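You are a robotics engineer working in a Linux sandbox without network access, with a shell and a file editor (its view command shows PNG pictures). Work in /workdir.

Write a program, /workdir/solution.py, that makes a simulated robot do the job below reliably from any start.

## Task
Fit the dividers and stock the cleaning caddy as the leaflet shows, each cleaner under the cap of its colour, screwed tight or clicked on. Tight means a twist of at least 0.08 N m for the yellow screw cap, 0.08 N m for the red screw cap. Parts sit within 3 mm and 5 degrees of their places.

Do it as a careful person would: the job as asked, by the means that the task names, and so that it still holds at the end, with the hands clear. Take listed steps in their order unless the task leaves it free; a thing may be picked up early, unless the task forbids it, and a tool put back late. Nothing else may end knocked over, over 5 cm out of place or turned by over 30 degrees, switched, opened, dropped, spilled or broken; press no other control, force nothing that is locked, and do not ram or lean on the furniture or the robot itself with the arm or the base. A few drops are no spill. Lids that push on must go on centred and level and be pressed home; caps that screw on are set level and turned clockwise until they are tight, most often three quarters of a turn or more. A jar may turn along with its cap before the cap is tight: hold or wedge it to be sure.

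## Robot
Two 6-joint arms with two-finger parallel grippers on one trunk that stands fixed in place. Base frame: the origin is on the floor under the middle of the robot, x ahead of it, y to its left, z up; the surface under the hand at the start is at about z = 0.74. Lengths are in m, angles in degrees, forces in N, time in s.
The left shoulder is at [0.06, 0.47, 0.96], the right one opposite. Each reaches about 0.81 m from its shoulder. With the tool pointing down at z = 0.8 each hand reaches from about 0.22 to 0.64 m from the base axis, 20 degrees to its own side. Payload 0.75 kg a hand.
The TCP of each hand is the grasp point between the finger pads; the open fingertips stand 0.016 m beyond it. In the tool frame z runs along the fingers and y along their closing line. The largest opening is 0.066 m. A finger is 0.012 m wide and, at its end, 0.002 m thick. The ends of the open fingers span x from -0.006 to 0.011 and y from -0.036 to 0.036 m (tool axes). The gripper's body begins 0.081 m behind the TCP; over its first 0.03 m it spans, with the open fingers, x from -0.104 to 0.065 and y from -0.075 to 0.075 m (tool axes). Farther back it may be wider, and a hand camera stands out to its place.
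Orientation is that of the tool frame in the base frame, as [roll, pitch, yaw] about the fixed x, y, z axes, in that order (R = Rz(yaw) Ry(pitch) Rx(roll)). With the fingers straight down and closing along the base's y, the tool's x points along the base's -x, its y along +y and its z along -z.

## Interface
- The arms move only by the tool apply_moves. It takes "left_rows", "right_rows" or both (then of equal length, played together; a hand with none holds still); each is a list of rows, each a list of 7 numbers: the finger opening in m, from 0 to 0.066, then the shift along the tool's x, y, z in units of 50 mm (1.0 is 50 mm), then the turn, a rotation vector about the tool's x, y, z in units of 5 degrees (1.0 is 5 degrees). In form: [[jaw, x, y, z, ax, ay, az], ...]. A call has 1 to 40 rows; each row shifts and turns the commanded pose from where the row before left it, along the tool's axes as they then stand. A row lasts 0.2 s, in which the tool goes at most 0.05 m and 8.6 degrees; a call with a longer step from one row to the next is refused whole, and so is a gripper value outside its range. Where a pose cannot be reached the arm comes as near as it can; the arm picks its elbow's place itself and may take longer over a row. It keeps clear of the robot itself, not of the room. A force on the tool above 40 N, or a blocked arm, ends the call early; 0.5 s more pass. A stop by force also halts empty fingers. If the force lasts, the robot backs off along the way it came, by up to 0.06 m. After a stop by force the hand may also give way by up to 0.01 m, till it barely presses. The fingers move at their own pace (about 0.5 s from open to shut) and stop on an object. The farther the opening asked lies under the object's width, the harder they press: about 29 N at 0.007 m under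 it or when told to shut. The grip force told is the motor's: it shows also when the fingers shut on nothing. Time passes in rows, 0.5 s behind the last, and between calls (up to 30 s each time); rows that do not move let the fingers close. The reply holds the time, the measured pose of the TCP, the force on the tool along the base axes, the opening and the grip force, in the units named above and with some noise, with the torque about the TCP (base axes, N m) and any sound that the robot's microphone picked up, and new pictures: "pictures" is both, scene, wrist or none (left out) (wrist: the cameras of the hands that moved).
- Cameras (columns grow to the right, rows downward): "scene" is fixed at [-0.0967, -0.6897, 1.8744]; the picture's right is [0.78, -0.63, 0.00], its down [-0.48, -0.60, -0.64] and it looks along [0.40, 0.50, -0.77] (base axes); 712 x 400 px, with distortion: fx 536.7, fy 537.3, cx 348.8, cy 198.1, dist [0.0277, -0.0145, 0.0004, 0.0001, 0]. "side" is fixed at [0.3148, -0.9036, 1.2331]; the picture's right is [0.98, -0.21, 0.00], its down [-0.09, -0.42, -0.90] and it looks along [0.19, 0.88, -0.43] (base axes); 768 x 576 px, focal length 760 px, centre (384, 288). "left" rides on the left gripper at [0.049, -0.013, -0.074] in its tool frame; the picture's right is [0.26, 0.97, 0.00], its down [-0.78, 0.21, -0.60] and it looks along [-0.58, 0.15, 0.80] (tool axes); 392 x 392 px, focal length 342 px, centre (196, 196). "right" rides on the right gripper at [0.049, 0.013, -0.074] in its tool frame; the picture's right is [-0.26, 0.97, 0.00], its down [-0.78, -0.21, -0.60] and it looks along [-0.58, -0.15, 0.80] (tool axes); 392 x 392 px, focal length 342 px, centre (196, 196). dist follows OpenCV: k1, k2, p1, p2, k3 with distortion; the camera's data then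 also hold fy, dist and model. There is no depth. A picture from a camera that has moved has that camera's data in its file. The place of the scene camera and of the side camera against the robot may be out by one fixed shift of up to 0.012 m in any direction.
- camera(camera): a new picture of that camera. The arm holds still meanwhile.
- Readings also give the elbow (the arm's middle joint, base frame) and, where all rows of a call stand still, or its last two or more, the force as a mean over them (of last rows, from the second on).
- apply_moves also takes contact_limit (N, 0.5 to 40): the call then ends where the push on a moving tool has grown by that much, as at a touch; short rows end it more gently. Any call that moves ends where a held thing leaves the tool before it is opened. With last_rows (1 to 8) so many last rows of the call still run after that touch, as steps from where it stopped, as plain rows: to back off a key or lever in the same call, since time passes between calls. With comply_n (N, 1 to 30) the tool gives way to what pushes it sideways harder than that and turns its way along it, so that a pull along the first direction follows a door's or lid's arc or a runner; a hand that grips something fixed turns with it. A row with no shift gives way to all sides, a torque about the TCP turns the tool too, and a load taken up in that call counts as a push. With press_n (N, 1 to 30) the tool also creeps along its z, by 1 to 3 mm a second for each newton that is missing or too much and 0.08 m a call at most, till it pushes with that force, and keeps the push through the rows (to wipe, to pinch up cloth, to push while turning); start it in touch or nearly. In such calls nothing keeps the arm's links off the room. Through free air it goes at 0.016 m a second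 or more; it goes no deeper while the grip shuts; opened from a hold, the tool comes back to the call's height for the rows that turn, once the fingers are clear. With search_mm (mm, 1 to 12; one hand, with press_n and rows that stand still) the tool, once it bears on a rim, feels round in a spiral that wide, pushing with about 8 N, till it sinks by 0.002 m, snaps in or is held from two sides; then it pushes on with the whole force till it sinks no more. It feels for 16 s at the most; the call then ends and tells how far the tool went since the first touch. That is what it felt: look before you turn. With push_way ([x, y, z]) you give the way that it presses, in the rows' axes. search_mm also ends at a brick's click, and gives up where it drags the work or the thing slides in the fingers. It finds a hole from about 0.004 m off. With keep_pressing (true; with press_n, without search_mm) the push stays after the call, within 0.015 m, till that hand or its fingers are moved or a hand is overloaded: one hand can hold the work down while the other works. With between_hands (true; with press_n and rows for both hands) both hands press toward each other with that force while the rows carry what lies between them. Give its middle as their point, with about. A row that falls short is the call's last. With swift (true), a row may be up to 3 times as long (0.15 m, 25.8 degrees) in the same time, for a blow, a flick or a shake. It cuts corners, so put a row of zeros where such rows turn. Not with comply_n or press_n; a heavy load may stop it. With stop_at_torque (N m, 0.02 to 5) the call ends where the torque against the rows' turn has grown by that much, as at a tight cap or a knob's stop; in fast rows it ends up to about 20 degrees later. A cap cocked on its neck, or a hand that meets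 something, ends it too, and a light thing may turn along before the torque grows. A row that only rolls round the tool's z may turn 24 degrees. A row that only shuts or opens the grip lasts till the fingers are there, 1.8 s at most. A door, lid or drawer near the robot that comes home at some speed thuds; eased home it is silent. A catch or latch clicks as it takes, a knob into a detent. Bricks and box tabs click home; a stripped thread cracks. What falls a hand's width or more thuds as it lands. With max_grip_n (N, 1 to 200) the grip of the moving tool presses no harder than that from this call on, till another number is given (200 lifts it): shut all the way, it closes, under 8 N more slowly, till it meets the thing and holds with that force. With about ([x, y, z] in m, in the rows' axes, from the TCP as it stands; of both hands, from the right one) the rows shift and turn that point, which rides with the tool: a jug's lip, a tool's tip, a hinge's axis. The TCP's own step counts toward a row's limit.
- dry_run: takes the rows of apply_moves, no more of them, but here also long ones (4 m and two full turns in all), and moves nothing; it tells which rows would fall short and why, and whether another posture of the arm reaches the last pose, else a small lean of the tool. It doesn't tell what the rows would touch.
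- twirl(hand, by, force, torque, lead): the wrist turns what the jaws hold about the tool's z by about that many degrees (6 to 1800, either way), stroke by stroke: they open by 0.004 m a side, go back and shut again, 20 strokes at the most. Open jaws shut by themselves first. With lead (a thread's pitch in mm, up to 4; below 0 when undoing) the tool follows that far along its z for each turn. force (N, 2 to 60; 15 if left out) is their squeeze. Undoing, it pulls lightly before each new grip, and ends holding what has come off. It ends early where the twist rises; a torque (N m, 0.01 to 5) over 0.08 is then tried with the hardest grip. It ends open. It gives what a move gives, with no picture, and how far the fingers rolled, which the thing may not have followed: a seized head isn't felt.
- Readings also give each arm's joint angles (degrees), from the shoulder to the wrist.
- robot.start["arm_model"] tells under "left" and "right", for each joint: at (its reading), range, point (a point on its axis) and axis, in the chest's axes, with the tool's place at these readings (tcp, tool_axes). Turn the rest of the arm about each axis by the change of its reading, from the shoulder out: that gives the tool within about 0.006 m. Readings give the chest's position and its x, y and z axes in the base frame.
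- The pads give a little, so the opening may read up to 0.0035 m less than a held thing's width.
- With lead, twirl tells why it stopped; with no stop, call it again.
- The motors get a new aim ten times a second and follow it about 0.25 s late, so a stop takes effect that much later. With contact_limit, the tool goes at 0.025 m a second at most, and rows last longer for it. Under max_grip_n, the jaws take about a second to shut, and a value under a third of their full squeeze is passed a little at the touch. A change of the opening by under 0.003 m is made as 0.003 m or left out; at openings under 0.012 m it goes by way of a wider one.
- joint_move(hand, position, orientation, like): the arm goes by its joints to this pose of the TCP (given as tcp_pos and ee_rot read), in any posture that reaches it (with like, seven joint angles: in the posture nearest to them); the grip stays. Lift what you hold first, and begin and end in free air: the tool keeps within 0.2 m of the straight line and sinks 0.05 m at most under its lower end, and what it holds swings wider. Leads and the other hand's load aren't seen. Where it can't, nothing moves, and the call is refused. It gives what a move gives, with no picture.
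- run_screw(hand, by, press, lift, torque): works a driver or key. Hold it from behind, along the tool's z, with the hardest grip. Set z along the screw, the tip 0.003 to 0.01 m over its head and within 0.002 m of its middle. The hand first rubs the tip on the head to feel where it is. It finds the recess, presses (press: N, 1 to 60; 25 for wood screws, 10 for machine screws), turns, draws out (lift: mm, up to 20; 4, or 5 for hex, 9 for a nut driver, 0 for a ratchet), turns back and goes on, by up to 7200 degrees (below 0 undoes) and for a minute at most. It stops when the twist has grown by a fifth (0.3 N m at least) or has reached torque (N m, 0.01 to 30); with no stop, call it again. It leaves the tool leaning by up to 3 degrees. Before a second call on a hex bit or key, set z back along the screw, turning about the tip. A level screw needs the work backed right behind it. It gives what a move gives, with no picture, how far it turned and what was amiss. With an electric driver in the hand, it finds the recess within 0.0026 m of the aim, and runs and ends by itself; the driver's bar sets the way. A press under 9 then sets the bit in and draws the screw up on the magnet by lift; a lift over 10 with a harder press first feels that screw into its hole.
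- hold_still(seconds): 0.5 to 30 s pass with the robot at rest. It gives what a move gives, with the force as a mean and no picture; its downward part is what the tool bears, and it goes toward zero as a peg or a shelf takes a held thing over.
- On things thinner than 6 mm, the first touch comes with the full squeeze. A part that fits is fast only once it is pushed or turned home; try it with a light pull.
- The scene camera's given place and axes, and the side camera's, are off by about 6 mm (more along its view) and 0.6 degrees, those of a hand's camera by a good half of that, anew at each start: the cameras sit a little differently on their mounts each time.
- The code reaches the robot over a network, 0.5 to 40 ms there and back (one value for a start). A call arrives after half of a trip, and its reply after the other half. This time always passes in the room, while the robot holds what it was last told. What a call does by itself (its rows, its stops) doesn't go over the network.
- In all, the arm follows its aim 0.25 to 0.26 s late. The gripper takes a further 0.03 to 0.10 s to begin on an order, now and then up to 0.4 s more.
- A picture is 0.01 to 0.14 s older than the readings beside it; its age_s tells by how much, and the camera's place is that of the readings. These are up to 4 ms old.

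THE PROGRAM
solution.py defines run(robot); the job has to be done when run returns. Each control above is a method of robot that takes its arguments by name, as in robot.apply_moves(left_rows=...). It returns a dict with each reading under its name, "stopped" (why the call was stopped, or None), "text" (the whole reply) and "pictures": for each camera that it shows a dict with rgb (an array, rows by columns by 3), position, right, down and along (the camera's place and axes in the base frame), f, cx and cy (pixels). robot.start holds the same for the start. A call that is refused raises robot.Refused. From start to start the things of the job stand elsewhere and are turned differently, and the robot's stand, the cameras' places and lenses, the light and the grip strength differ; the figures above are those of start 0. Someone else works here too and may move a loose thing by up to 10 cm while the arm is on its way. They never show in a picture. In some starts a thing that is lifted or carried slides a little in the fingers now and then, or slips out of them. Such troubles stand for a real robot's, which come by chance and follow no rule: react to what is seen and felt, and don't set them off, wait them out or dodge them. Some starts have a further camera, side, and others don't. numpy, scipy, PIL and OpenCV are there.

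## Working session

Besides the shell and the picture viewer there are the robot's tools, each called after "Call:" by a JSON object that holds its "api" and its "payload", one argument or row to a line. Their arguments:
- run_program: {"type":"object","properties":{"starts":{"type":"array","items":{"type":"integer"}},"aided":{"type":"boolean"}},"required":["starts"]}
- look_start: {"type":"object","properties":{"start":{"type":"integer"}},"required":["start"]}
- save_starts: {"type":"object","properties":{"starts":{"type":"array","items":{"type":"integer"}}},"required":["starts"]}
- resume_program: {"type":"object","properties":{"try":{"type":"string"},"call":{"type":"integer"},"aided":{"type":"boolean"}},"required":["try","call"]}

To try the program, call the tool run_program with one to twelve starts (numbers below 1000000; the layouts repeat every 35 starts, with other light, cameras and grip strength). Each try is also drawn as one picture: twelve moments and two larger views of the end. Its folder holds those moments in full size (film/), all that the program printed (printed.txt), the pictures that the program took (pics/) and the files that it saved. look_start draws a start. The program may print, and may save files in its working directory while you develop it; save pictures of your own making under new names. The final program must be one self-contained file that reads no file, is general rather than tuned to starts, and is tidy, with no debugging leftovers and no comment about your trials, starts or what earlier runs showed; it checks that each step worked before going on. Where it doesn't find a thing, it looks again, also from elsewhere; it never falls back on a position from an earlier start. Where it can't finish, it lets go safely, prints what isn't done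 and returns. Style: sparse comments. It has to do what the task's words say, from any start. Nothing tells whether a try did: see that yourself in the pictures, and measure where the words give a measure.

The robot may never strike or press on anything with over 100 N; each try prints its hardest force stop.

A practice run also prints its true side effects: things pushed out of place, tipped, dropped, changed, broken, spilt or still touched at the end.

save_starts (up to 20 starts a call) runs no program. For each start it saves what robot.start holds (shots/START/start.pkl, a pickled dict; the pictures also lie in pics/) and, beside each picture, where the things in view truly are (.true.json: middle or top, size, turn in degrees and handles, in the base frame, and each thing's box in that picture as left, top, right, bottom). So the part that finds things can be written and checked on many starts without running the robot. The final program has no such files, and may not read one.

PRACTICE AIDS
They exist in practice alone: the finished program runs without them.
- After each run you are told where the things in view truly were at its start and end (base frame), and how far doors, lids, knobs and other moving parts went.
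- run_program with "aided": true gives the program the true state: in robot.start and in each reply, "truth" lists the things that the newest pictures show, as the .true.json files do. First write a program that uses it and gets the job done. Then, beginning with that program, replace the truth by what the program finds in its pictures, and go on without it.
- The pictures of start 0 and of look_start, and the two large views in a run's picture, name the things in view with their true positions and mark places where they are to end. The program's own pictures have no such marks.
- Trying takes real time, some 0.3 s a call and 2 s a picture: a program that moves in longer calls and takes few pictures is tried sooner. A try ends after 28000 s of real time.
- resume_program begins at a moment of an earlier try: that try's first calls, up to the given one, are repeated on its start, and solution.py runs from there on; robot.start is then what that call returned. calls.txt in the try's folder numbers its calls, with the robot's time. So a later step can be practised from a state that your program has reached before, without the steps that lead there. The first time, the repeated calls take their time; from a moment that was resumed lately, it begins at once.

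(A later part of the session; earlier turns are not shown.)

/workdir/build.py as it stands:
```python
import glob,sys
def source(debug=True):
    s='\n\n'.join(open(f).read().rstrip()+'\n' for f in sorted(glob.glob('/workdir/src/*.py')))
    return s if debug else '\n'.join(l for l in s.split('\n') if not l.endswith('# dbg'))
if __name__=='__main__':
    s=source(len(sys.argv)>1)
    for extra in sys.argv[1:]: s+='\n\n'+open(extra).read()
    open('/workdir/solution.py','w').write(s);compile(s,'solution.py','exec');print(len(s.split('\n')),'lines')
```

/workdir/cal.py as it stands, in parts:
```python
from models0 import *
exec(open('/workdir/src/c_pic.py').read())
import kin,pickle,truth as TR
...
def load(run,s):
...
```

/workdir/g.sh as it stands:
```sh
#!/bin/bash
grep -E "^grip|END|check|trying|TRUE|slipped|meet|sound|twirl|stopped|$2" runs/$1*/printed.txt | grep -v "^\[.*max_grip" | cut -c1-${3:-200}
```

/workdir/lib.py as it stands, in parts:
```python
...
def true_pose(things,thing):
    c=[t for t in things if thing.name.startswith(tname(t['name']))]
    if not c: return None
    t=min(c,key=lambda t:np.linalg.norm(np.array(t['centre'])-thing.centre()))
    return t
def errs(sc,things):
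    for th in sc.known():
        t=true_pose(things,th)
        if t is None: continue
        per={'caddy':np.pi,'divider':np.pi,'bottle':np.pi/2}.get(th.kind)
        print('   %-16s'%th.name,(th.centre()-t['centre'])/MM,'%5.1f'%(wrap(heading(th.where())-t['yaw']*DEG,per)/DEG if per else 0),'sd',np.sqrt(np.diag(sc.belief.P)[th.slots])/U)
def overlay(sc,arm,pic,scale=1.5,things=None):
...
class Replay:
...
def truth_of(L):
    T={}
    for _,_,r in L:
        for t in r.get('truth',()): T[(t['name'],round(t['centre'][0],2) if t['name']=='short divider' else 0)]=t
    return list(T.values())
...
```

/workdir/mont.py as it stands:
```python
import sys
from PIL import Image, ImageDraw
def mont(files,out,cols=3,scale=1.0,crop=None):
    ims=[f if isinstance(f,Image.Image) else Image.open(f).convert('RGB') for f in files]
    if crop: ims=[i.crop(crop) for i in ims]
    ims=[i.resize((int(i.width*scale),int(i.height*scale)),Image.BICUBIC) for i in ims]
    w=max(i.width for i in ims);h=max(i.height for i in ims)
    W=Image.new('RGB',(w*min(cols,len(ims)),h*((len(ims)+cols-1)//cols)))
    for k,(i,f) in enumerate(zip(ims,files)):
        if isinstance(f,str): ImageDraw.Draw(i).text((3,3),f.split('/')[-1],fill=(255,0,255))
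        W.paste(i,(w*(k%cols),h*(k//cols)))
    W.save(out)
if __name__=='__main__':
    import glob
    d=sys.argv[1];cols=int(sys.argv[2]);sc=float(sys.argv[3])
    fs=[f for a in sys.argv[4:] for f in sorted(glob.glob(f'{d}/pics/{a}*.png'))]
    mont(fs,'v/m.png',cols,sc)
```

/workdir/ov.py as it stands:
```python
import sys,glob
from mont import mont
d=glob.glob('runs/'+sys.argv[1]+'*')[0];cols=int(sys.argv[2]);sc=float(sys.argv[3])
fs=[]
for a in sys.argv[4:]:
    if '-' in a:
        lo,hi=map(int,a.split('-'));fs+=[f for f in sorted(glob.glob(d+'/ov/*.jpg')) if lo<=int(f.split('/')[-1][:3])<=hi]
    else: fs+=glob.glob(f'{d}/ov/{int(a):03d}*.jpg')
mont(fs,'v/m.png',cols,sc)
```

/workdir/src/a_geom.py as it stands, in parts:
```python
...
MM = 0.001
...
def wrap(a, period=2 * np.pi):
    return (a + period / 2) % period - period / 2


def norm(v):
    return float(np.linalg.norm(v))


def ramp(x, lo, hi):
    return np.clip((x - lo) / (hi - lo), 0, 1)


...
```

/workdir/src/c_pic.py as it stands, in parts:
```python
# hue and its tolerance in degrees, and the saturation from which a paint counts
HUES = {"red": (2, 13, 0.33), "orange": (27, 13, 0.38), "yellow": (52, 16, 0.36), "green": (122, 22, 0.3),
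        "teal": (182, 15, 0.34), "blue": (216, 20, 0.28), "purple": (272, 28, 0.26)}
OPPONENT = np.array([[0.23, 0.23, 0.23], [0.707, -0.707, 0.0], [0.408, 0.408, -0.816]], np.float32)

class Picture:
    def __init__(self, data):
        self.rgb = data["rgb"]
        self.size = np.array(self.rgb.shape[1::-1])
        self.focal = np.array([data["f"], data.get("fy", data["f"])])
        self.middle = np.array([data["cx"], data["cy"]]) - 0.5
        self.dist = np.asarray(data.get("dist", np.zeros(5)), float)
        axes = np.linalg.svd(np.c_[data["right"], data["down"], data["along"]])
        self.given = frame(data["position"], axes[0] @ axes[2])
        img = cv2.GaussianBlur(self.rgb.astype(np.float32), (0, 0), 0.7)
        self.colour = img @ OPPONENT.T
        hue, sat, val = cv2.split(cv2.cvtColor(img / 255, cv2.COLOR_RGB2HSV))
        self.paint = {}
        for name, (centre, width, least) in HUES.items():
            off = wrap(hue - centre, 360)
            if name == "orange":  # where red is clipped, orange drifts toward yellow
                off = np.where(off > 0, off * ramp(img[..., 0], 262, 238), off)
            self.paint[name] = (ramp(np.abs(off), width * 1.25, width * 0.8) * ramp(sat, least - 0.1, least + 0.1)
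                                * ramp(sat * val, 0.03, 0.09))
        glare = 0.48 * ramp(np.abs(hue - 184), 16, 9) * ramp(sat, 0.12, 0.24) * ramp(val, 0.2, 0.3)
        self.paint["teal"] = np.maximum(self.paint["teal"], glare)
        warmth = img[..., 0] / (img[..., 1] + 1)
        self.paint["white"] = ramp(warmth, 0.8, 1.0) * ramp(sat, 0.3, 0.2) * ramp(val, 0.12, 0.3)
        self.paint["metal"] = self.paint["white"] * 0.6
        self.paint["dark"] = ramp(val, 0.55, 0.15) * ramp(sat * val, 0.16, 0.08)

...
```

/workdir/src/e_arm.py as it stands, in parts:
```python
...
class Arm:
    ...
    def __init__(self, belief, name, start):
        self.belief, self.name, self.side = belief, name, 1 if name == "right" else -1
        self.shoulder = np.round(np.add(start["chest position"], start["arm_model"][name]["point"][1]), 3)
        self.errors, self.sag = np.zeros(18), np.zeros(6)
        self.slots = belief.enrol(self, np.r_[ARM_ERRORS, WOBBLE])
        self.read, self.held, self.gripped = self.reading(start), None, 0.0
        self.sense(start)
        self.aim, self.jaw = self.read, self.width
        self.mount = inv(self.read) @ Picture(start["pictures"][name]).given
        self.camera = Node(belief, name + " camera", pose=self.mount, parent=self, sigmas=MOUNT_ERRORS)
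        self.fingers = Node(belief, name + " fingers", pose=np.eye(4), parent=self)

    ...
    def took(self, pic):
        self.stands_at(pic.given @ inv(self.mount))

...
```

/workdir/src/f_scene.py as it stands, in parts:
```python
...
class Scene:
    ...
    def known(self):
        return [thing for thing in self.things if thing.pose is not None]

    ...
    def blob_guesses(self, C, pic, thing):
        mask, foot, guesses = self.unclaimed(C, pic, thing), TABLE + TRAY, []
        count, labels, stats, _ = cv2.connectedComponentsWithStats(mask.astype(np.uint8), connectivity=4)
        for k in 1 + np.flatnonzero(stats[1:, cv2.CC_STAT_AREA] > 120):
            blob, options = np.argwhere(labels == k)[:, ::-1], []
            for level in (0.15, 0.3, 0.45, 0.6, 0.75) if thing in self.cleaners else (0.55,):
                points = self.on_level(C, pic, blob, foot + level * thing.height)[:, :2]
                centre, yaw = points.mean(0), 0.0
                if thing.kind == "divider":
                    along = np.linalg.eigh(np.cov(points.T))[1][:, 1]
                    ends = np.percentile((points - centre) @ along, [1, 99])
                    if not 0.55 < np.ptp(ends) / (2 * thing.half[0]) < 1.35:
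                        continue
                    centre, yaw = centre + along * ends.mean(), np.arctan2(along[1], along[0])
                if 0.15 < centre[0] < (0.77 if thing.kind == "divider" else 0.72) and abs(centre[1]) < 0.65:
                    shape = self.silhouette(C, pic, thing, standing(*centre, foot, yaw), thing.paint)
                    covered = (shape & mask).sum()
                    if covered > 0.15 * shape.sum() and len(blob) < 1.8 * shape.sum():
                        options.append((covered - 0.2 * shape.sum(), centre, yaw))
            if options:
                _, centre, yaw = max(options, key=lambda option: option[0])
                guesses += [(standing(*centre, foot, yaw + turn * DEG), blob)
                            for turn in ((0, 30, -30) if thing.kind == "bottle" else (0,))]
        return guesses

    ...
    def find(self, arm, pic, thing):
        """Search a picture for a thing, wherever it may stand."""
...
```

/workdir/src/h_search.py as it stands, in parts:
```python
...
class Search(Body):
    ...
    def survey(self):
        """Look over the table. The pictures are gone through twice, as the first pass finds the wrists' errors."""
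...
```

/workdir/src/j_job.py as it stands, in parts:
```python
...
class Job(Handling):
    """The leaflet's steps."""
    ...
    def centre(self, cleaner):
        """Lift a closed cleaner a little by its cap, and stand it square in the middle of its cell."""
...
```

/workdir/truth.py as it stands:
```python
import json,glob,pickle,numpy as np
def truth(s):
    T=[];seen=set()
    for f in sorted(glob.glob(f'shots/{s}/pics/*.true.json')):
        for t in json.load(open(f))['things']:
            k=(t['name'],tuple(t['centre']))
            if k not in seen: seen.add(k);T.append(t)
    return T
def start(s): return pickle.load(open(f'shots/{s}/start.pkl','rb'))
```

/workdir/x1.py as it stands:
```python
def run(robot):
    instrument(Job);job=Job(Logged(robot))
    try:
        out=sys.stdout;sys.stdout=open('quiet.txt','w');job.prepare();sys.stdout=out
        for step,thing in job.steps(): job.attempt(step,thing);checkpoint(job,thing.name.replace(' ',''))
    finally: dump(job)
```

Call:
{"api": "run_program", "payload": {
  "starts": [4],
  "aided": true
}}

```text
start 4: the program crashed; ended at 72 s after 68 calls; force stops 0; side effects: none; picture: runs/018_start4/film.png
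truly, at the start (base frame, m): cleaning caddy middle [0.52, -0.06, 0.771], turned 173.0 degrees; long divider middle [0.668, 0.17, 0.772], turned -90.0 degrees; short divider middle [0.628, 0.17, 0.772], turned -90.0 degrees; short divider middle [0.588, 0.17, 0.772], turned -90.0 degrees; yellow bottle middle [0.492, -0.455, 0.8], turned -90.0 degrees; blue can middle [0.492, -0.295, 0.807], turned -90.0 degrees; orange can middle [0.588, -0.375, 0.807], turned -90.0 degrees; green shaker middle [0.588, -0.455, 0.792], turned -90.0 degrees; purple shaker middle [0.588, -0.295, 0.792], turned -90.0 degrees; red bottle middle [0.492, -0.375, 0.8], turned -90.0 degrees; yellow screw cap middle [0.464, 0.342, 0.749], turned -139.0 degrees; blue spray cap middle [0.526, 0.092, 0.76], turned -90.0 degrees; orange spray cap middle [0.448, 0.248, 0.76], turned -90.0 degrees; green shaker lid middle [0.526, 0.17, 0.751], turned -90.0 degrees; purple shaker lid middle [0.448, 0.092, 0.751], turned -90.0 degrees; red screw cap middle [0.526, 0.248, 0.753], turned -90.0 degrees
truly, at the end (base frame, m): cleaning caddy middle [0.52, -0.06, 0.771], turned 173.0 degrees; long divider middle [0.668, 0.17, 0.772], turned -90.0 degrees; short divider middle [0.628, 0.17, 0.772], turned -90.0 degrees; short divider middle [0.588, 0.17, 0.772], turned -90.0 degrees; yellow bottle middle [0.492, -0.455, 0.8], turned -90.0 degrees; blue can middle [0.492, -0.295, 0.807], turned -90.0 degrees; orange can middle [0.588, -0.375, 0.807], turned -90.0 degrees; green shaker middle [0.588, -0.455, 0.792], turned -90.0 degrees; purple shaker middle [0.588, -0.295, 0.792], turned -90.0 degrees; red bottle middle [0.492, -0.375, 0.8], turned -90.0 degrees; yellow screw cap middle [0.464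, 0.342, 0.749], turned -139.0 degrees; blue spray cap middle [0.526, 0.092, 0.76], turned -90.0 degrees; orange spray cap middle [0.448, 0.248, 0.76], turned -90.0 degrees; green shaker lid middle [0.526, 0.17, 0.751], turned -90.0 degrees; purple shaker lid middle [0.448, 0.092, 0.751], turned -90.0 degrees; red screw cap middle [0.526, 0.248, 0.753], turned -90.0 degrees
Traceback (most recent call last):
  File "solution.py", line 1594, in run
    out=sys.stdout;sys.stdout=open('quiet.txt','w');job.prepare();sys.stdout=out
                                                    ~~~~~~~~~~~^^
  File "solution.py", line 1540, in prepare
    self.seek(self.hand_for(thing), thing)
    ~~~~~~~~~^^^^^^^^^^^^^^^^^^^^^^^^^^^^^
  File "solution.py", line 1160, in seek
    raise Trouble(f"the {thing.name} cannot be found")
<run_path>.Trouble: the green shaker cannot be found
```

```bash
cd /workdir && cat > t15.py <<'E'
from lib import *
import lib
run,name=sys.argv[1:3];calls=list(map(int,sys.argv[3:]))
L=pickle.load(open(glob.glob(f'runs/{run}*/log.pkl')[0],'rb'))
job=Job(Replay(L));job.survey();errs(job,truth_of(L))
th=[t for t in job.things if t.name==name][0];lib.DEBUG=True;ims=[]
for n in calls:
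    (k,d),=L[n][2]['pictures'].items();arm=getattr(job,k);p=Picture(d);arm.took(p);print(n,k)
    th.pose=None;job.find(arm,p,th)
    ims+=[overlay(job,arm,p,1),Image.fromarray((p.paint[th.paint]*255).astype(np.uint8)).convert('RGB')]
mont(ims,'v/m.png',4,1)
E
python3 t15.py 018 "green shaker" 3 6 14 16
```

```text
   caddy            [  0.45  -2.36   0.15]   0.1 sd [  3.21   3.70   0.19   0.09   0.09   0.33]
   long divider     [  1.16  -3.63   0.36]   0.0 sd [  3.35   4.26   0.74   0.36   0.42   0.41]
   short divider 1  [  1.47  -3.27  -0.17]  -0.1 sd [  3.28   4.00   0.97   0.50   0.40   0.39]
   short divider 2  [  1.40  -3.31  -0.13]  -0.1 sd [  3.31   4.14   0.94   0.43   0.41   0.41]
   yellow bottle    [  0.76  -2.28  -0.93]   0.4 sd [  4.17   3.62   0.99   0.17   0.14   0.57]
   blue can         [  0.13  -1.95  -0.22]   0.0 sd [  3.70   3.63   0.83   0.16   0.17   0.49]
   orange can       [ -0.48  -1.82   0.21]   0.0 sd [  4.00   3.91   1.00   0.14   0.16   0.50]
   purple shaker    [  0.55  -1.33  -1.75]   0.0 sd [  3.72   3.83   1.11   0.15   0.16   0.50]
   red bottle       [  0.38  -1.85   0.15]  -0.4 sd [  3.91   3.60   0.86   0.14   0.14   0.45]
   yellow cap       [  1.11  -2.21   4.06]   0.0 sd [  3.69   3.54   1.93   0.20   0.20   0.50]
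   blue cap         [  1.34  -2.30  -0.44]   0.0 sd [  3.18   3.74   0.40   0.19   0.19   0.49]
   orange cap       [  1.64  -1.69  -0.03]   0.0 sd [  3.34   3.49   0.84   0.19   0.18   0.49]
   green cap        [  1.25  -2.05   1.10]   0.0 sd [  3.24   3.75   0.61   0.19   0.19   0.49]
   purple cap       [  1.45  -2.36  -0.39]   0.0 sd [  3.17   3.51   0.68   0.20   0.20   0.49]
   red cap          [  1.53  -2.85   0.25]   0.0 sd [  3.35   3.78   1.85   0.20   0.20   0.50]
3 right
6 right
14 right
16 right
```

View /workdir/v/m.png

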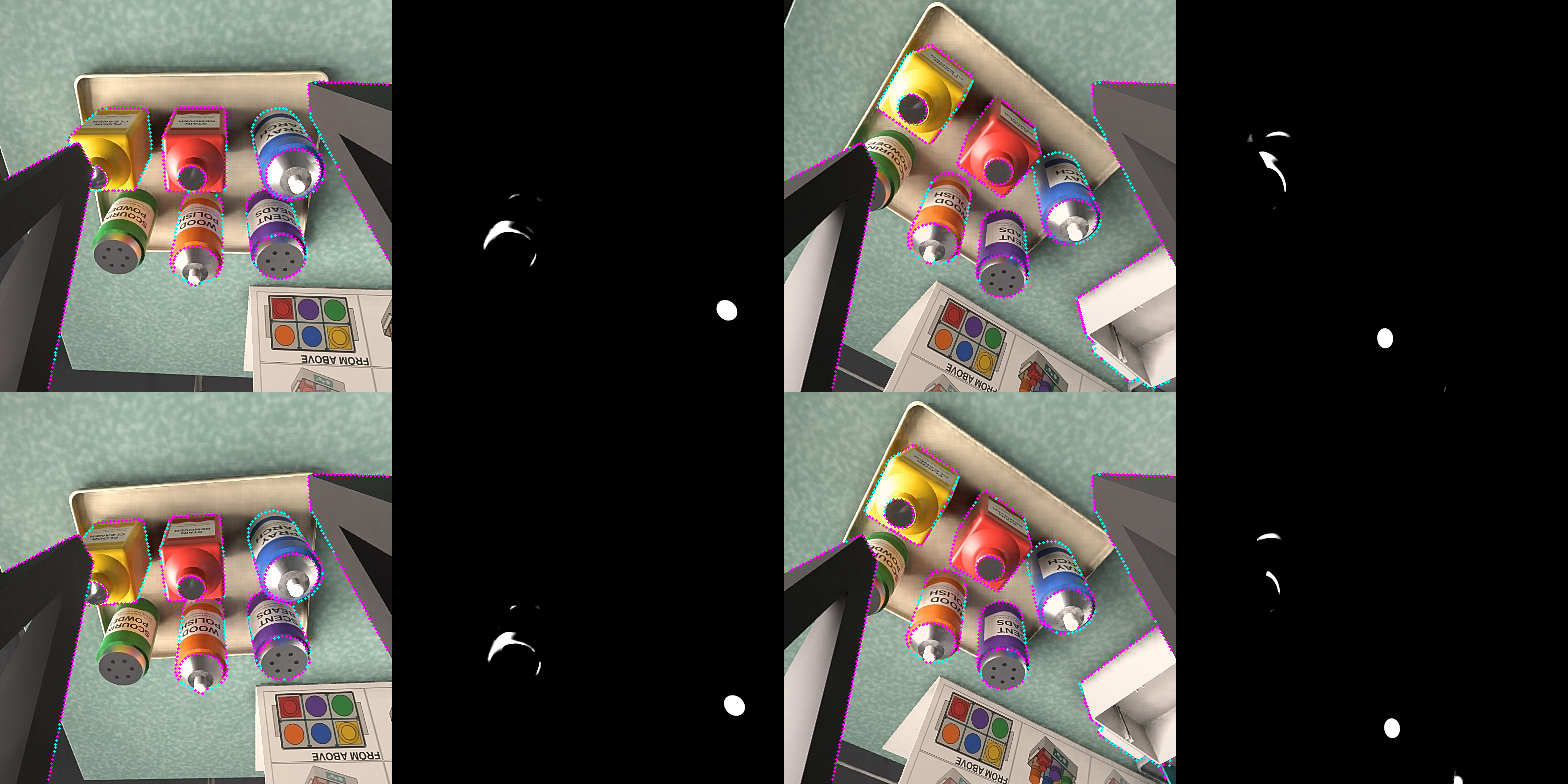

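```bash
cd /workdir && python3 - <<'E'
s=open('src/c_pic.py').read()
a=s.index('# hue and');b=s.index('OPPONENT')
s=s[:a]+'''# the range of hue in degrees, and the saturation from which a paint counts
HUES = {"red": (-11, 15, 0.33), "orange": (14, 40, 0.38), "yellow": (36, 68, 0.36), "green": (72, 145, 0.3),
        "teal": (167, 197, 0.34), "blue": (196, 236, 0.28), "purple": (243, 301, 0.26)}
'''+s[b:]
s=s.replace('''        for name, (centre, width, least) in HUES.items():
            off = wrap(hue - centre, 360)''','''        for name, (low, high, least) in HUES.items():
            off, width = wrap(hue - (low + high) / 2, 360), (high - low) / 2''').replace("ramp(np.abs(off), width * 1.25, width * 0.8)","ramp(np.abs(off), width + 3.5, width - 3.5)")
open('src/c_pic.py','w').write(s)
s=open('src/f_scene.py').read()
s=s.replace("covered > 0.15 * shape.sum()","covered > (0.07 if thing in self.cleaners else 0.15) * shape.sum()")
open('src/f_scene.py','w').write(s)
E
cat > t16.py <<'E'
from lib import *
for d in sys.argv[1:]:
    L=pickle.load(open(d+'/log.pkl','rb'));t0=time.time()
    job=Job(Replay(L))
    try: job.survey()
    except AssertionError as e: print(d,'replay',e);continue
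    T=truth_of(L[:13]);bad=[]
    E=[]
    for th in job.known():
        t=true_pose(T,th)
        if t: E.append((th.name,(th.centre()-t['centre'])/MM))
    m=np.median([e for _,e in E],0)
    print(d,'missing',[t.name for t in job.things if t.pose is None],'label',job.label_known,'off',[(n,(e-m).round(0).tolist()) for n,e in E if norm((e-m)[:2])>4 or abs(e[2])>5],'%.0fs'%(time.time()-t0))
E
python3 t16.py runs/018_start4 runs/015_start3 runs/014_start2 runs/011_start1 runs/009_start{5,7,9}
```

```text
runs/018_start4 missing [] label True off [] 6s
runs/015_start3 missing [] label True off [('yellow bottle', [5.0, -2.0, -1.0]), ('orange can', [4.0, -0.0, -0.0]), ('green shaker', [4.0, -1.0, -0.0]), ('red bottle', [4.0, -2.0, -0.0])] 5s
runs/014_start2 missing [] label True off [('yellow bottle', [-8.0, 2.0, -0.0]), ('blue can', [-6.0, 2.0, -1.0]), ('orange can', [-7.0, -1.0, -1.0]), ('green shaker', [-8.0, -0.0, -1.0]), ('purple shaker', [-5.0, -0.0, -1.0]), ('red bottle', [-7.0, 2.0, -1.0])] 6s
runs/011_start1 missing [] label True off [('caddy', [9.0, 0.0, 1.0]), ('long divider', [5.0, 0.0, 0.0]), ('short divider 1', [1.0, 4.0, 0.0])] 5s
runs/009_start5 missing [] label False off [('yellow bottle', [1.0, -4.0, -1.0]), ('blue can', [2.0, -4.0, 1.0]), ('orange can', [1.0, -5.0, 0.0]), ('green shaker', [0.0, -5.0, -0.0]), ('purple shaker', [2.0, -5.0, 0.0]), ('red bottle', [2.0, -4.0, -1.0])] 5s
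runs/009_start7 missing ['short divider 1'] label True off [('yellow bottle', [6.0, -1.0, -1.0]), ('orange can', [6.0, 2.0, -2.0]), ('green shaker', [7.0, 1.0, -2.0]), ('purple shaker', [4.0, 3.0, -2.0]), ('red bottle', [4.0, -0.0, -0.0])] 5s
runs/009_start9 missing [] label True off [('yellow bottle', [5.0, -1.0, 0.0]), ('orange can', [4.0, -1.0, -1.0]), ('green shaker', [6.0, -1.0, -1.0]), ('red bottle', [4.0, -1.0, -0.0])] 5s
```

```bash
cd /workdir && python3 build.py devrun.py x1.py
```

```text
1597 lines
```

Call:
{"api": "run_program", "payload": {
  "starts": [4],
  "aided": true
}}

```text
start 4: the program crashed; ended at 445 s after 339 calls; force stops 1, the hardest at 40 N; side effects: none; picture: runs/019_start4/film.png
truly, at the start (base frame, m): cleaning caddy middle [0.52, -0.06, 0.771], turned 173.0 degrees; long divider middle [0.668, 0.17, 0.772], turned -90.0 degrees; short divider middle [0.628, 0.17, 0.772], turned -90.0 degrees; short divider middle [0.588, 0.17, 0.772], turned -90.0 degrees; yellow bottle middle [0.492, -0.455, 0.8], turned -90.0 degrees; blue can middle [0.492, -0.295, 0.807], turned -90.0 degrees; orange can middle [0.588, -0.375, 0.807], turned -90.0 degrees; green shaker middle [0.588, -0.455, 0.792], turned -90.0 degrees; purple shaker middle [0.588, -0.295, 0.792], turned -90.0 degrees; red bottle middle [0.492, -0.375, 0.8], turned -90.0 degrees; yellow screw cap middle [0.464, 0.342, 0.749], turned -139.0 degrees; blue spray cap middle [0.526, 0.092, 0.76], turned -90.0 degrees; orange spray cap middle [0.448, 0.248, 0.76], turned -90.0 degrees; green shaker lid middle [0.526, 0.17, 0.751], turned -90.0 degrees; purple shaker lid middle [0.448, 0.092, 0.751], turned -90.0 degrees; red screw cap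 middle [0.526, 0.248, 0.753], turned -90.0 degrees
truly, at the end (base frame, m): cleaning caddy middle [0.296, 0.019, 0.771], turned -90.0 degrees; long divider middle [0.295, 0.019, 0.772], turned -90.0 degrees; short divider middle [0.296, -0.015, 0.772], turned -180.0 degrees; short divider middle [0.295, 0.053, 0.772], turned -180.0 degrees; yellow bottle middle [0.333, 0.085, 0.8], turned -85.0 degrees; blue can middle [0.33, 0.02, 0.807], turned -87.0 degrees; orange can middle [0.33, -0.049, 0.807], turned -90.0 degrees; green shaker middle [0.261, 0.087, 0.792], turned -90.0 degrees; purple shaker middle [0.261, 0.02, 0.792], turned -90.0 degrees; red bottle middle [0.261, -0.05, 0.8], turned -89.0 degrees; yellow screw cap middle [0.333, 0.085, 0.852], turned -137.0 degrees; blue spray cap middle [0.518, 0.092, 0.76], turned -90.0 degrees; orange spray cap middle [0.449, 0.248, 0.76], turned -90.0 degrees; green shaker lid middle [0.522, 0.169, 0.751], turned -90.0 degrees; purple shaker lid middle [0.447, 0.091, 0.751], turned -90.0 degrees; red screw cap middle [0.523, 0.247, 0.753], turned -91.0 degrees
 [335] left sees caddy:0.95 yellow_bot:0.82 yellow_cap:0.88 short_divi:0.91 blue_can:0.22 blue_cap:0.98 purple_cap:0.90
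   [336] right sees caddy:0.74 yellow_bot:0.95 blue_can:0.54 orange_can:0.57 green_shak:0.70 purple_sha:0.74 red_bottle:0.88 green_cap:0.96 red_cap:1.00
   off [  0.21  -0.17   7.05  -0.33  -0.07   0.32]
      TRUE yellow bottle [0.329, 0.09, 0.8] yaw=-88.0 tilt=0 foot_top_z=[0.744, 0.856]
      TRUE yellow screw cap [0.329, 0.089, 0.858] yaw=-141.0 tilt=0 foot_top_z=[0.848, 0.867]
[338] 444s twirl {'hand': 'left', 'by': 720, 'force': 15, 'torque': 0.15, 'lead': 3} l [0.3392, 0.0887, 0.8657] w0.0661 g0.2 F[-1.2, 1.3, -0.7] the twist at the wrist rose to the torque asked for ['stops so far: 1, the hardest at 40 N', 'fingers rolled: 668.0', 'strokes: 6', 'stopped: the twist at the wrist rose to the torque asked for']
Traceback (most recent call last):
  File "solution.py", line 1595, in run
    for step,thing in job.steps(): job.attempt(step,thing);checkpoint(job,thing.name.replace(' ',''))
                                   ~~~~~~~~~~~^^^^^^^^^^^^
  File "solution.py", line 1523, in attempt
    step(thing)
    ~~~~^^^^^^^
  File "solution.py", line 1497, in close
    self.back_off(arm, 0.04)
    ~~~~~~~~~~~~~^^^^^^^^^^^
  File "solution.py", line 1053, in back_off
    self.move(arm, self.drawn_in(arm, raised(arm.where(), height)), pace=0.015, free=False)
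    ~~~~~~~~~^^^^^^^^^^^^^^^^^^^^^^^^^^^^^^^^^^^^^^^^^^^^^^^^^^^^^^^^^^^^^^^^^^^^^^^^^^^^^^
  File "solution.py", line 1570, in move
    mv(s,arm,*goals,**kw);print('        miss',gap(goals[-1],arm.where())/U)
    ~~^^^^^^^^^^^^^^^^^^^
  File "solution.py", line 995, in move
    self.follow({arm: route[1]}, free)
    ~~~~~~~~~~~^^^^^^^^^^^^^^^^^^^^^^^
  File "solution.py", line 982, in follow
    reply = self.call("apply_moves", **part)
  File "solution.py", line 899, in call
    reply = getattr(self.robot, control)(**arguments)
  File "solution.py", line 1555, in f
    r=getattr(s.robot,name)(**kw);s.n+=1;s.L.append((name,kw,r));s.note(r)
Refused: 0.0661 is not a number from 0 to 0.066
```

```bash
cd /workdir; ./g.sh 019 "zzzz" 230 | head -60; sed -n '/checkpoint redbottle/,$p' runs/019_start4/printed.txt | cut -c1-150 | head -32 | grep -v sees
```

```text
=== checkpoint caddy call 30
grip long divider [ 70.00   0.00  45.00] cost 41 [165.05   9.19  87.60]
   END off [ -0.71  -0.36   1.16   0.17   0.33   0.21]
=== checkpoint longdivider call 61
grip short divider 1 [ 18.00   0.00  45.00] cost 20 [174.00  19.59  88.40]
   END off [  0.14   0.24   0.79  -0.11  -0.20  -0.06]
=== checkpoint shortdivider1 call 91
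grip short divider 2 [ 32.00   0.00  45.00] cost 4 [-179.75  -0.01 -89.80]
   END off [  3.09   2.04  -0.39  -0.09  -0.16  -0.08]
=== checkpoint shortdivider2 call 124
grip yellow bottle [  0.00   0.00  75.00] cost 33 [-179.92  14.92 -89.52]
[136] 168s 11  r [0.3307, 0.0891, 0.8376] w0.0518 g29.7 F[-3.5, -6.8, -2.1] stopped in row 5 (right hand): the force on the tool passed its limit at 40 N (the readings are from after the stop); the commanded pose is now the measur
trying again: stopped on the way: stopped in row 5 (right hand): the force on the tool passed its limit at 40 N (the readings are from after the stop); the commanded pose is now the measured one
      TRUE yellow bottle [0.326, 0.088, 0.805] yaw=-89.0 tilt=5 foot_top_z=[0.746, 0.865]
      TRUE yellow screw cap [0.464, 0.342, 0.749] yaw=-139.0 tilt=0 foot_top_z=[0.74, 0.759]
   END off yellow bottle [  1.07   1.19   1.13   0.02  -0.07   0.80]
=== checkpoint yellowbottle call 167
grip blue can [  0.00   0.00  88.00] cost 2 [-179.91  -0.14 -150.00]
trying again: the blue can is not seen where it should be
      TRUE blue can [0.331, 0.02, 0.807] yaw=-88.0 tilt=0 foot_top_z=[0.744, 0.87]
      TRUE blue spray cap [0.518, 0.092, 0.76] yaw=-90.0 tilt=0 foot_top_z=[0.744, 0.776]
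   END off blue can [  0.37   0.81   0.85   0.11   0.18  -0.00]
=== checkpoint bluecan call 207
grip orange can [  0.00   0.00  88.00] cost 7 [179.89   0.16 -135.00]
   END off orange can [ -0.10   0.33   0.55  -0.01   0.06  -0.00]
=== checkpoint orangecan call 230
grip green shaker [  0.00   0.00  76.00] cost 8 [-179.99   4.97 -165.00]
   END off green shaker [ -0.80  -0.84  -0.26   0.01  -0.01  -0.00]
=== checkpoint greenshaker call 258
grip purple shaker [  0.00   0.00  76.00] cost 5 [179.92  -0.35 -135.00]
trying again: the purple shaker is not seen where it should be
      TRUE purple shaker [0.26, 0.018, 0.798] yaw=-89.0 tilt=1 foot_top_z=[0.75, 0.847]
      TRUE purple shaker lid [0.447, 0.091, 0.751] yaw=-90.0 tilt=0 foot_top_z=[0.744, 0.759]
   END off purple shaker [ -0.62   0.43  -0.06  -0.18   0.01   0.00]
=== checkpoint purpleshaker call 301
grip red bottle [  0.00   0.00  80.00] cost 7 [179.98  -0.06 -179.59]
   END off red bottle [ -1.52  -0.03   0.19  -0.05  -0.00   0.11]
=== checkpoint redbottle call 320
grip yellow cap [  0.00   0.00  13.30] cost 1 [179.98   0.05 165.00]
      TRUE yellow bottle [0.329, 0.09, 0.8] yaw=-88.0 tilt=0 foot_top_z=[0.744, 0.856]
      TRUE yellow screw cap [0.329, 0.089, 0.858] yaw=-141.0 tilt=0 foot_top_z=[0.848, 0.867]
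[338] 444s twirl {'hand': 'left', 'by': 720, 'force': 15, 'torque': 0.15, 'lead': 3} l [0.3392, 0.0887, 0.8657] w0.0661 g0.2 F[-1.2, 1.3, -0.7] the twist at the wrist rose to the torque asked for ['stops so far: 1, the hardest at 
    for step,thing in job.steps(): job.attempt(step,thing);checkpoint(job,thing.name.replace(' ',''))
=== checkpoint redbottle call 320
grip yellow cap [  0.00   0.00  13.30] cost 1 [179.98   0.05 165.00]
[321] 357s 10  l [0.4645, 0.3394, 0.8003] w0.0655 g0.0 F[-3.0, 1.7, -1.0]  ['stops so far: 1, the hardest at 40 N']
[323] 358s 2  l [0.4667, 0.3384, 0.7842] w0.0526 g0.1 F[-3.3, 0.6, 0.8]  ['stops so far: 1, the hardest at 40 N']
        miss [  0.78  -2.00  -0.66   0.01  -0.24   0.15]
[324] 359s 3  l [0.4644, 0.3393, 0.7589] w0.0526 g0.0 F[0.3, 0.3, 1.8]  ['stops so far: 1, the hardest at 40 N']
        miss [ -1.48  -0.86  -2.14   0.18   0.23   0.14]
[325] 360s 1  l [0.4646, 0.3392, 0.7584] w0.0347 g30.1 F[-0.4, -0.7, 6.9]  ['stops so far: 1, the hardest at 40 N']
[326] 361s 3  l [0.4677, 0.3389, 0.7908] w0.0347 g29.9 F[0.1, 0.9, -2.5]  ['stops so far: 1, the hardest at 40 N']
        miss [  3.01  -0.60   2.44  -0.05  -0.42  -0.53]
[327] 363s 10  r [0.239, -0.0618, 0.9479] w0.0659 g0.0 F[1.2, 5.1, -1.2]  ['stops so far: 1, the hardest at 40 N']
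[328] 368s 18  l [0.3299, 0.0894, 0.8864] w0.0347 g30.4 F[0.1, -1.6, 2.2]  ['stops so far: 1, the hardest at 40 N']
   off [ -1.39  -0.40   6.40  -0.17  -1.82   0.04]
[331] 369s 2  l [0.3322, 0.0901, 0.8785] w0.0347 g30.2 F[-3.1, 3.8, -0.9]  ['stops so far: 1, the hardest at 40 N']
        miss [  0.47  -0.13  -1.01   0.11  -0.39  -0.09]
   off [  0.86   0.49  -1.07   0.09  -0.46  -0.02]
[334] 372s 7  l [0.3314, 0.0894, 0.8652] w0.0347 g30.2 F[-1.8, 1.9, 17.4]  ['stops so far: 1, the hardest at 40 N']
        miss [ -0.10  -0.47   6.42  -0.53  -0.31   0.06]
   off [  0.21  -0.17   7.05  -0.33  -0.07   0.32]
      TRUE yellow bottle [0.329, 0.09, 0.8] yaw=-88.0 tilt=0 foot_top_z=[0.744, 0.856]
      TRUE yellow screw cap [0.329, 0.089, 0.858] yaw=-141.0 tilt=0 foot_top_z=[0.848, 0.867]
[338] 444s twirl {'hand': 'left', 'by': 720, 'force': 15, 'torque': 0.15, 'lead': 3} l [0.3392, 0.0887, 0.8657] w0.0661 g0.2 F[-1.2, 1.3, -0.7] the tw
Traceback (most recent call last):
```

```bash
cd /workdir && sed -n '/^grip yellow bottle/,/^\[137/p' runs/019_start4/printed.txt | cut -c1-130 | tail -9; grep -B3 "trying again: the" runs/019_start4/printed.txt | cut -c1-170; ls -l --time-style=full-iso runs/019_start4/{solution.py,ck_*,log.pkl} | awk '{print substr($7,1,8),$9}' | sed 's/runs.019_start4.//' | sort | tr '\n' ' '; python3 - <<'E'
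import pickle
L=pickle.load(open('runs/019_start4/log.pkl','rb'))
for n in (334,338): print(L[n][2]['left_joint angles'],L[n][2]['left_ee_rot'],L[n][2]['left_tcp_pos'],L[n][2]['left_wrist_torque'])
print(L[338][2]['text'][-400:]);print([k for k in L[338][2] if not k.startswith(('left','right'))])
print(sum(l[0]=='camera' for l in L))
E
python3 ov.py 019 4 0.8 133-135 $(grep -B2 "trying again: the" runs/019_start4/printed.txt | grep -o "^ *\[[0-9]*" | tr -d '[ ') 335 336
```

```text
    reply = getattr(self.robot, control)(**arguments)
  File "solution.py", line 1555, in f
    r=getattr(s.robot,name)(**kw);s.n+=1;s.L.append((name,kw,r));s.note(r)
           ~~~~~~~~~~~~^^
Refused: 0.0661 is not a number from 0 to 0.066
        miss [  1.26  -0.01   1.66  -0.13   0.06   0.00]
   [182] left sees caddy:0.56 blue_can:0.38 long_divid:0.61 short_divi:0.90 short_divi:0.74 yellow_bot:0.82
   [183] right sees caddy:1.00 blue_can:0.10 long_divid:0.80 short_divi:0.71 short_divi:0.56 yellow_bot:0.61 blue_cap:1.00 green_cap:0.98 purple_cap:0.94 red_cap:1.00
trying again: the blue can is not seen where it should be
--
        miss [ -0.80  -1.06  -0.33   0.07  -0.07   0.25]
   [273] left sees caddy:0.61 purple_sha:0.39 long_divid:0.22 yellow_bot:0.68 blue_can:0.41 green_shak:0.65
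   [274] right sees caddy:0.48 purple_sha:0.41 long_divid:0.86 short_divi:1.00 short_divi:0.17 yellow_bot:1.00 blue_can:0.72 green_shak:0.61
trying again: the purple shaker is not seen where it should be
00:00:44 ck_yellowbottle.pkl 00:01:31 ck_bluecan.pkl 00:02:02 ck_orangecan.pkl 00:02:48 ck_greenshaker.pkl 00:03:49 ck_purpleshaker.pkl 00:04:19 ck_redbottle.pkl 00:06:21 log.pkl 23:56:47 solution.py 23:57:42 ck_caddy.pkl 23:58:28 ck_longdivider.pkl 23:59:05 ck_shortdivider1.pkl 23:59:46 ck_shortdivider2.pkl [54.8, 29.5, 0.0, 85.4, -0.8, 66.3, 35.3] [178.7, -0.5, 160.2] [0.3314, 0.0894, 0.8652] [0.27, 0.02, 0.01]
[54.0, 31.4, 0.0, 82.2, -0.5, 69.2, -83.5] [-177.4, -0.8, 42.3] [0.3392, 0.0887, 0.8657] [-0.06, -0.08, 0.0]
[-0.09, -0.02, 0.01]
right_grip_width: 0.0659
right_grasp_force: 0.0
right_joint angles: [65.0, 6.5, 0.0, 106.9, 4.2, 44.0, -1.4]
right_elbow: [0.0989, -0.385, 1.251]
chest position: [0.0001, -0.0, 0.9599]
chest axes: [[1.0, 0.0, 0.0], [0.0, 1.0, 0.0], [0.0, 0.0, 1.0]]
stops so far: 1, the hardest at 40 N
fingers rolled: 668.0
strokes: 6
stopped: the twist at the wrist rose to the torque asked for
['stopped', 'text', 't', 'chest position', 'chest axes', 'stops so far', 'fingers rolled', 'strokes', 'truth', 'pictures']
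130
```

View /workdir/v/m.png

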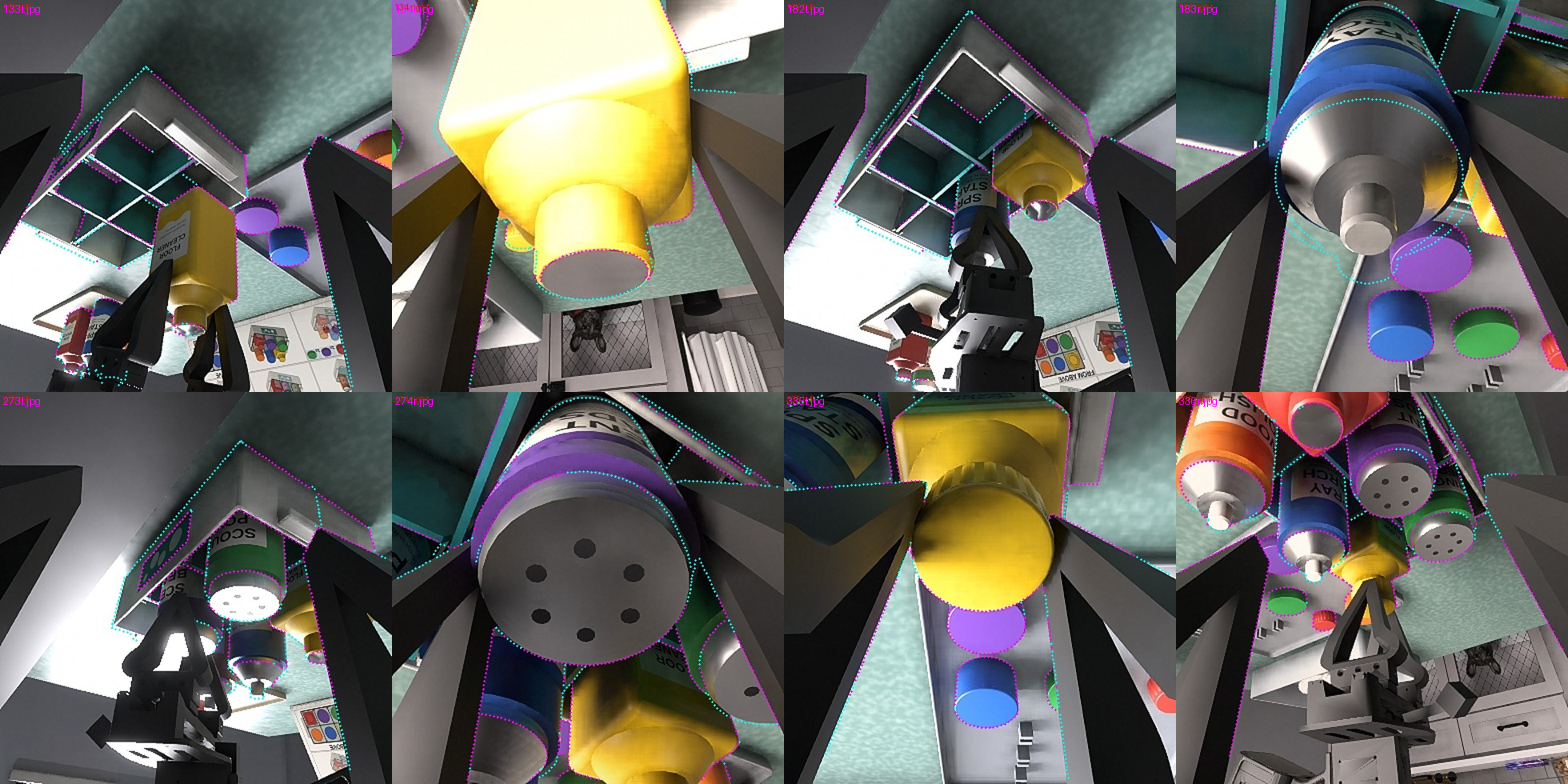

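```bash
cd /workdir && ls && wc -l src/*.py
```

```text
__pycache__
build.py
cal.py
calposes.pkl
cams.py
dev.py
devrun.py
dims.json
g.sh
kin.py
lib.py
models0.py
mont.py
ov.py
pics
runs
shots
solution.py
src
start0
t1.py
t10.py
t11.py
t12.py
t13.py
t14.py
t15.py
t16.py
t2.py
t3.py
t4.py
t5.py
t6.py
t7.py
t8.py
t9.py
top.py
truth.py
v
views.py
x1.py
x2.py
x3.py
  124 src/a_geom.py
   65 src/b_things.py
  211 src/c_pic.py
   93 src/d_belief.py
  138 src/e_arm.py
  219 src/f_scene.py
  217 src/g_body.py
   98 src/h_search.py
  122 src/i_handle.py
  236 src/j_job.py
 1523 total
```

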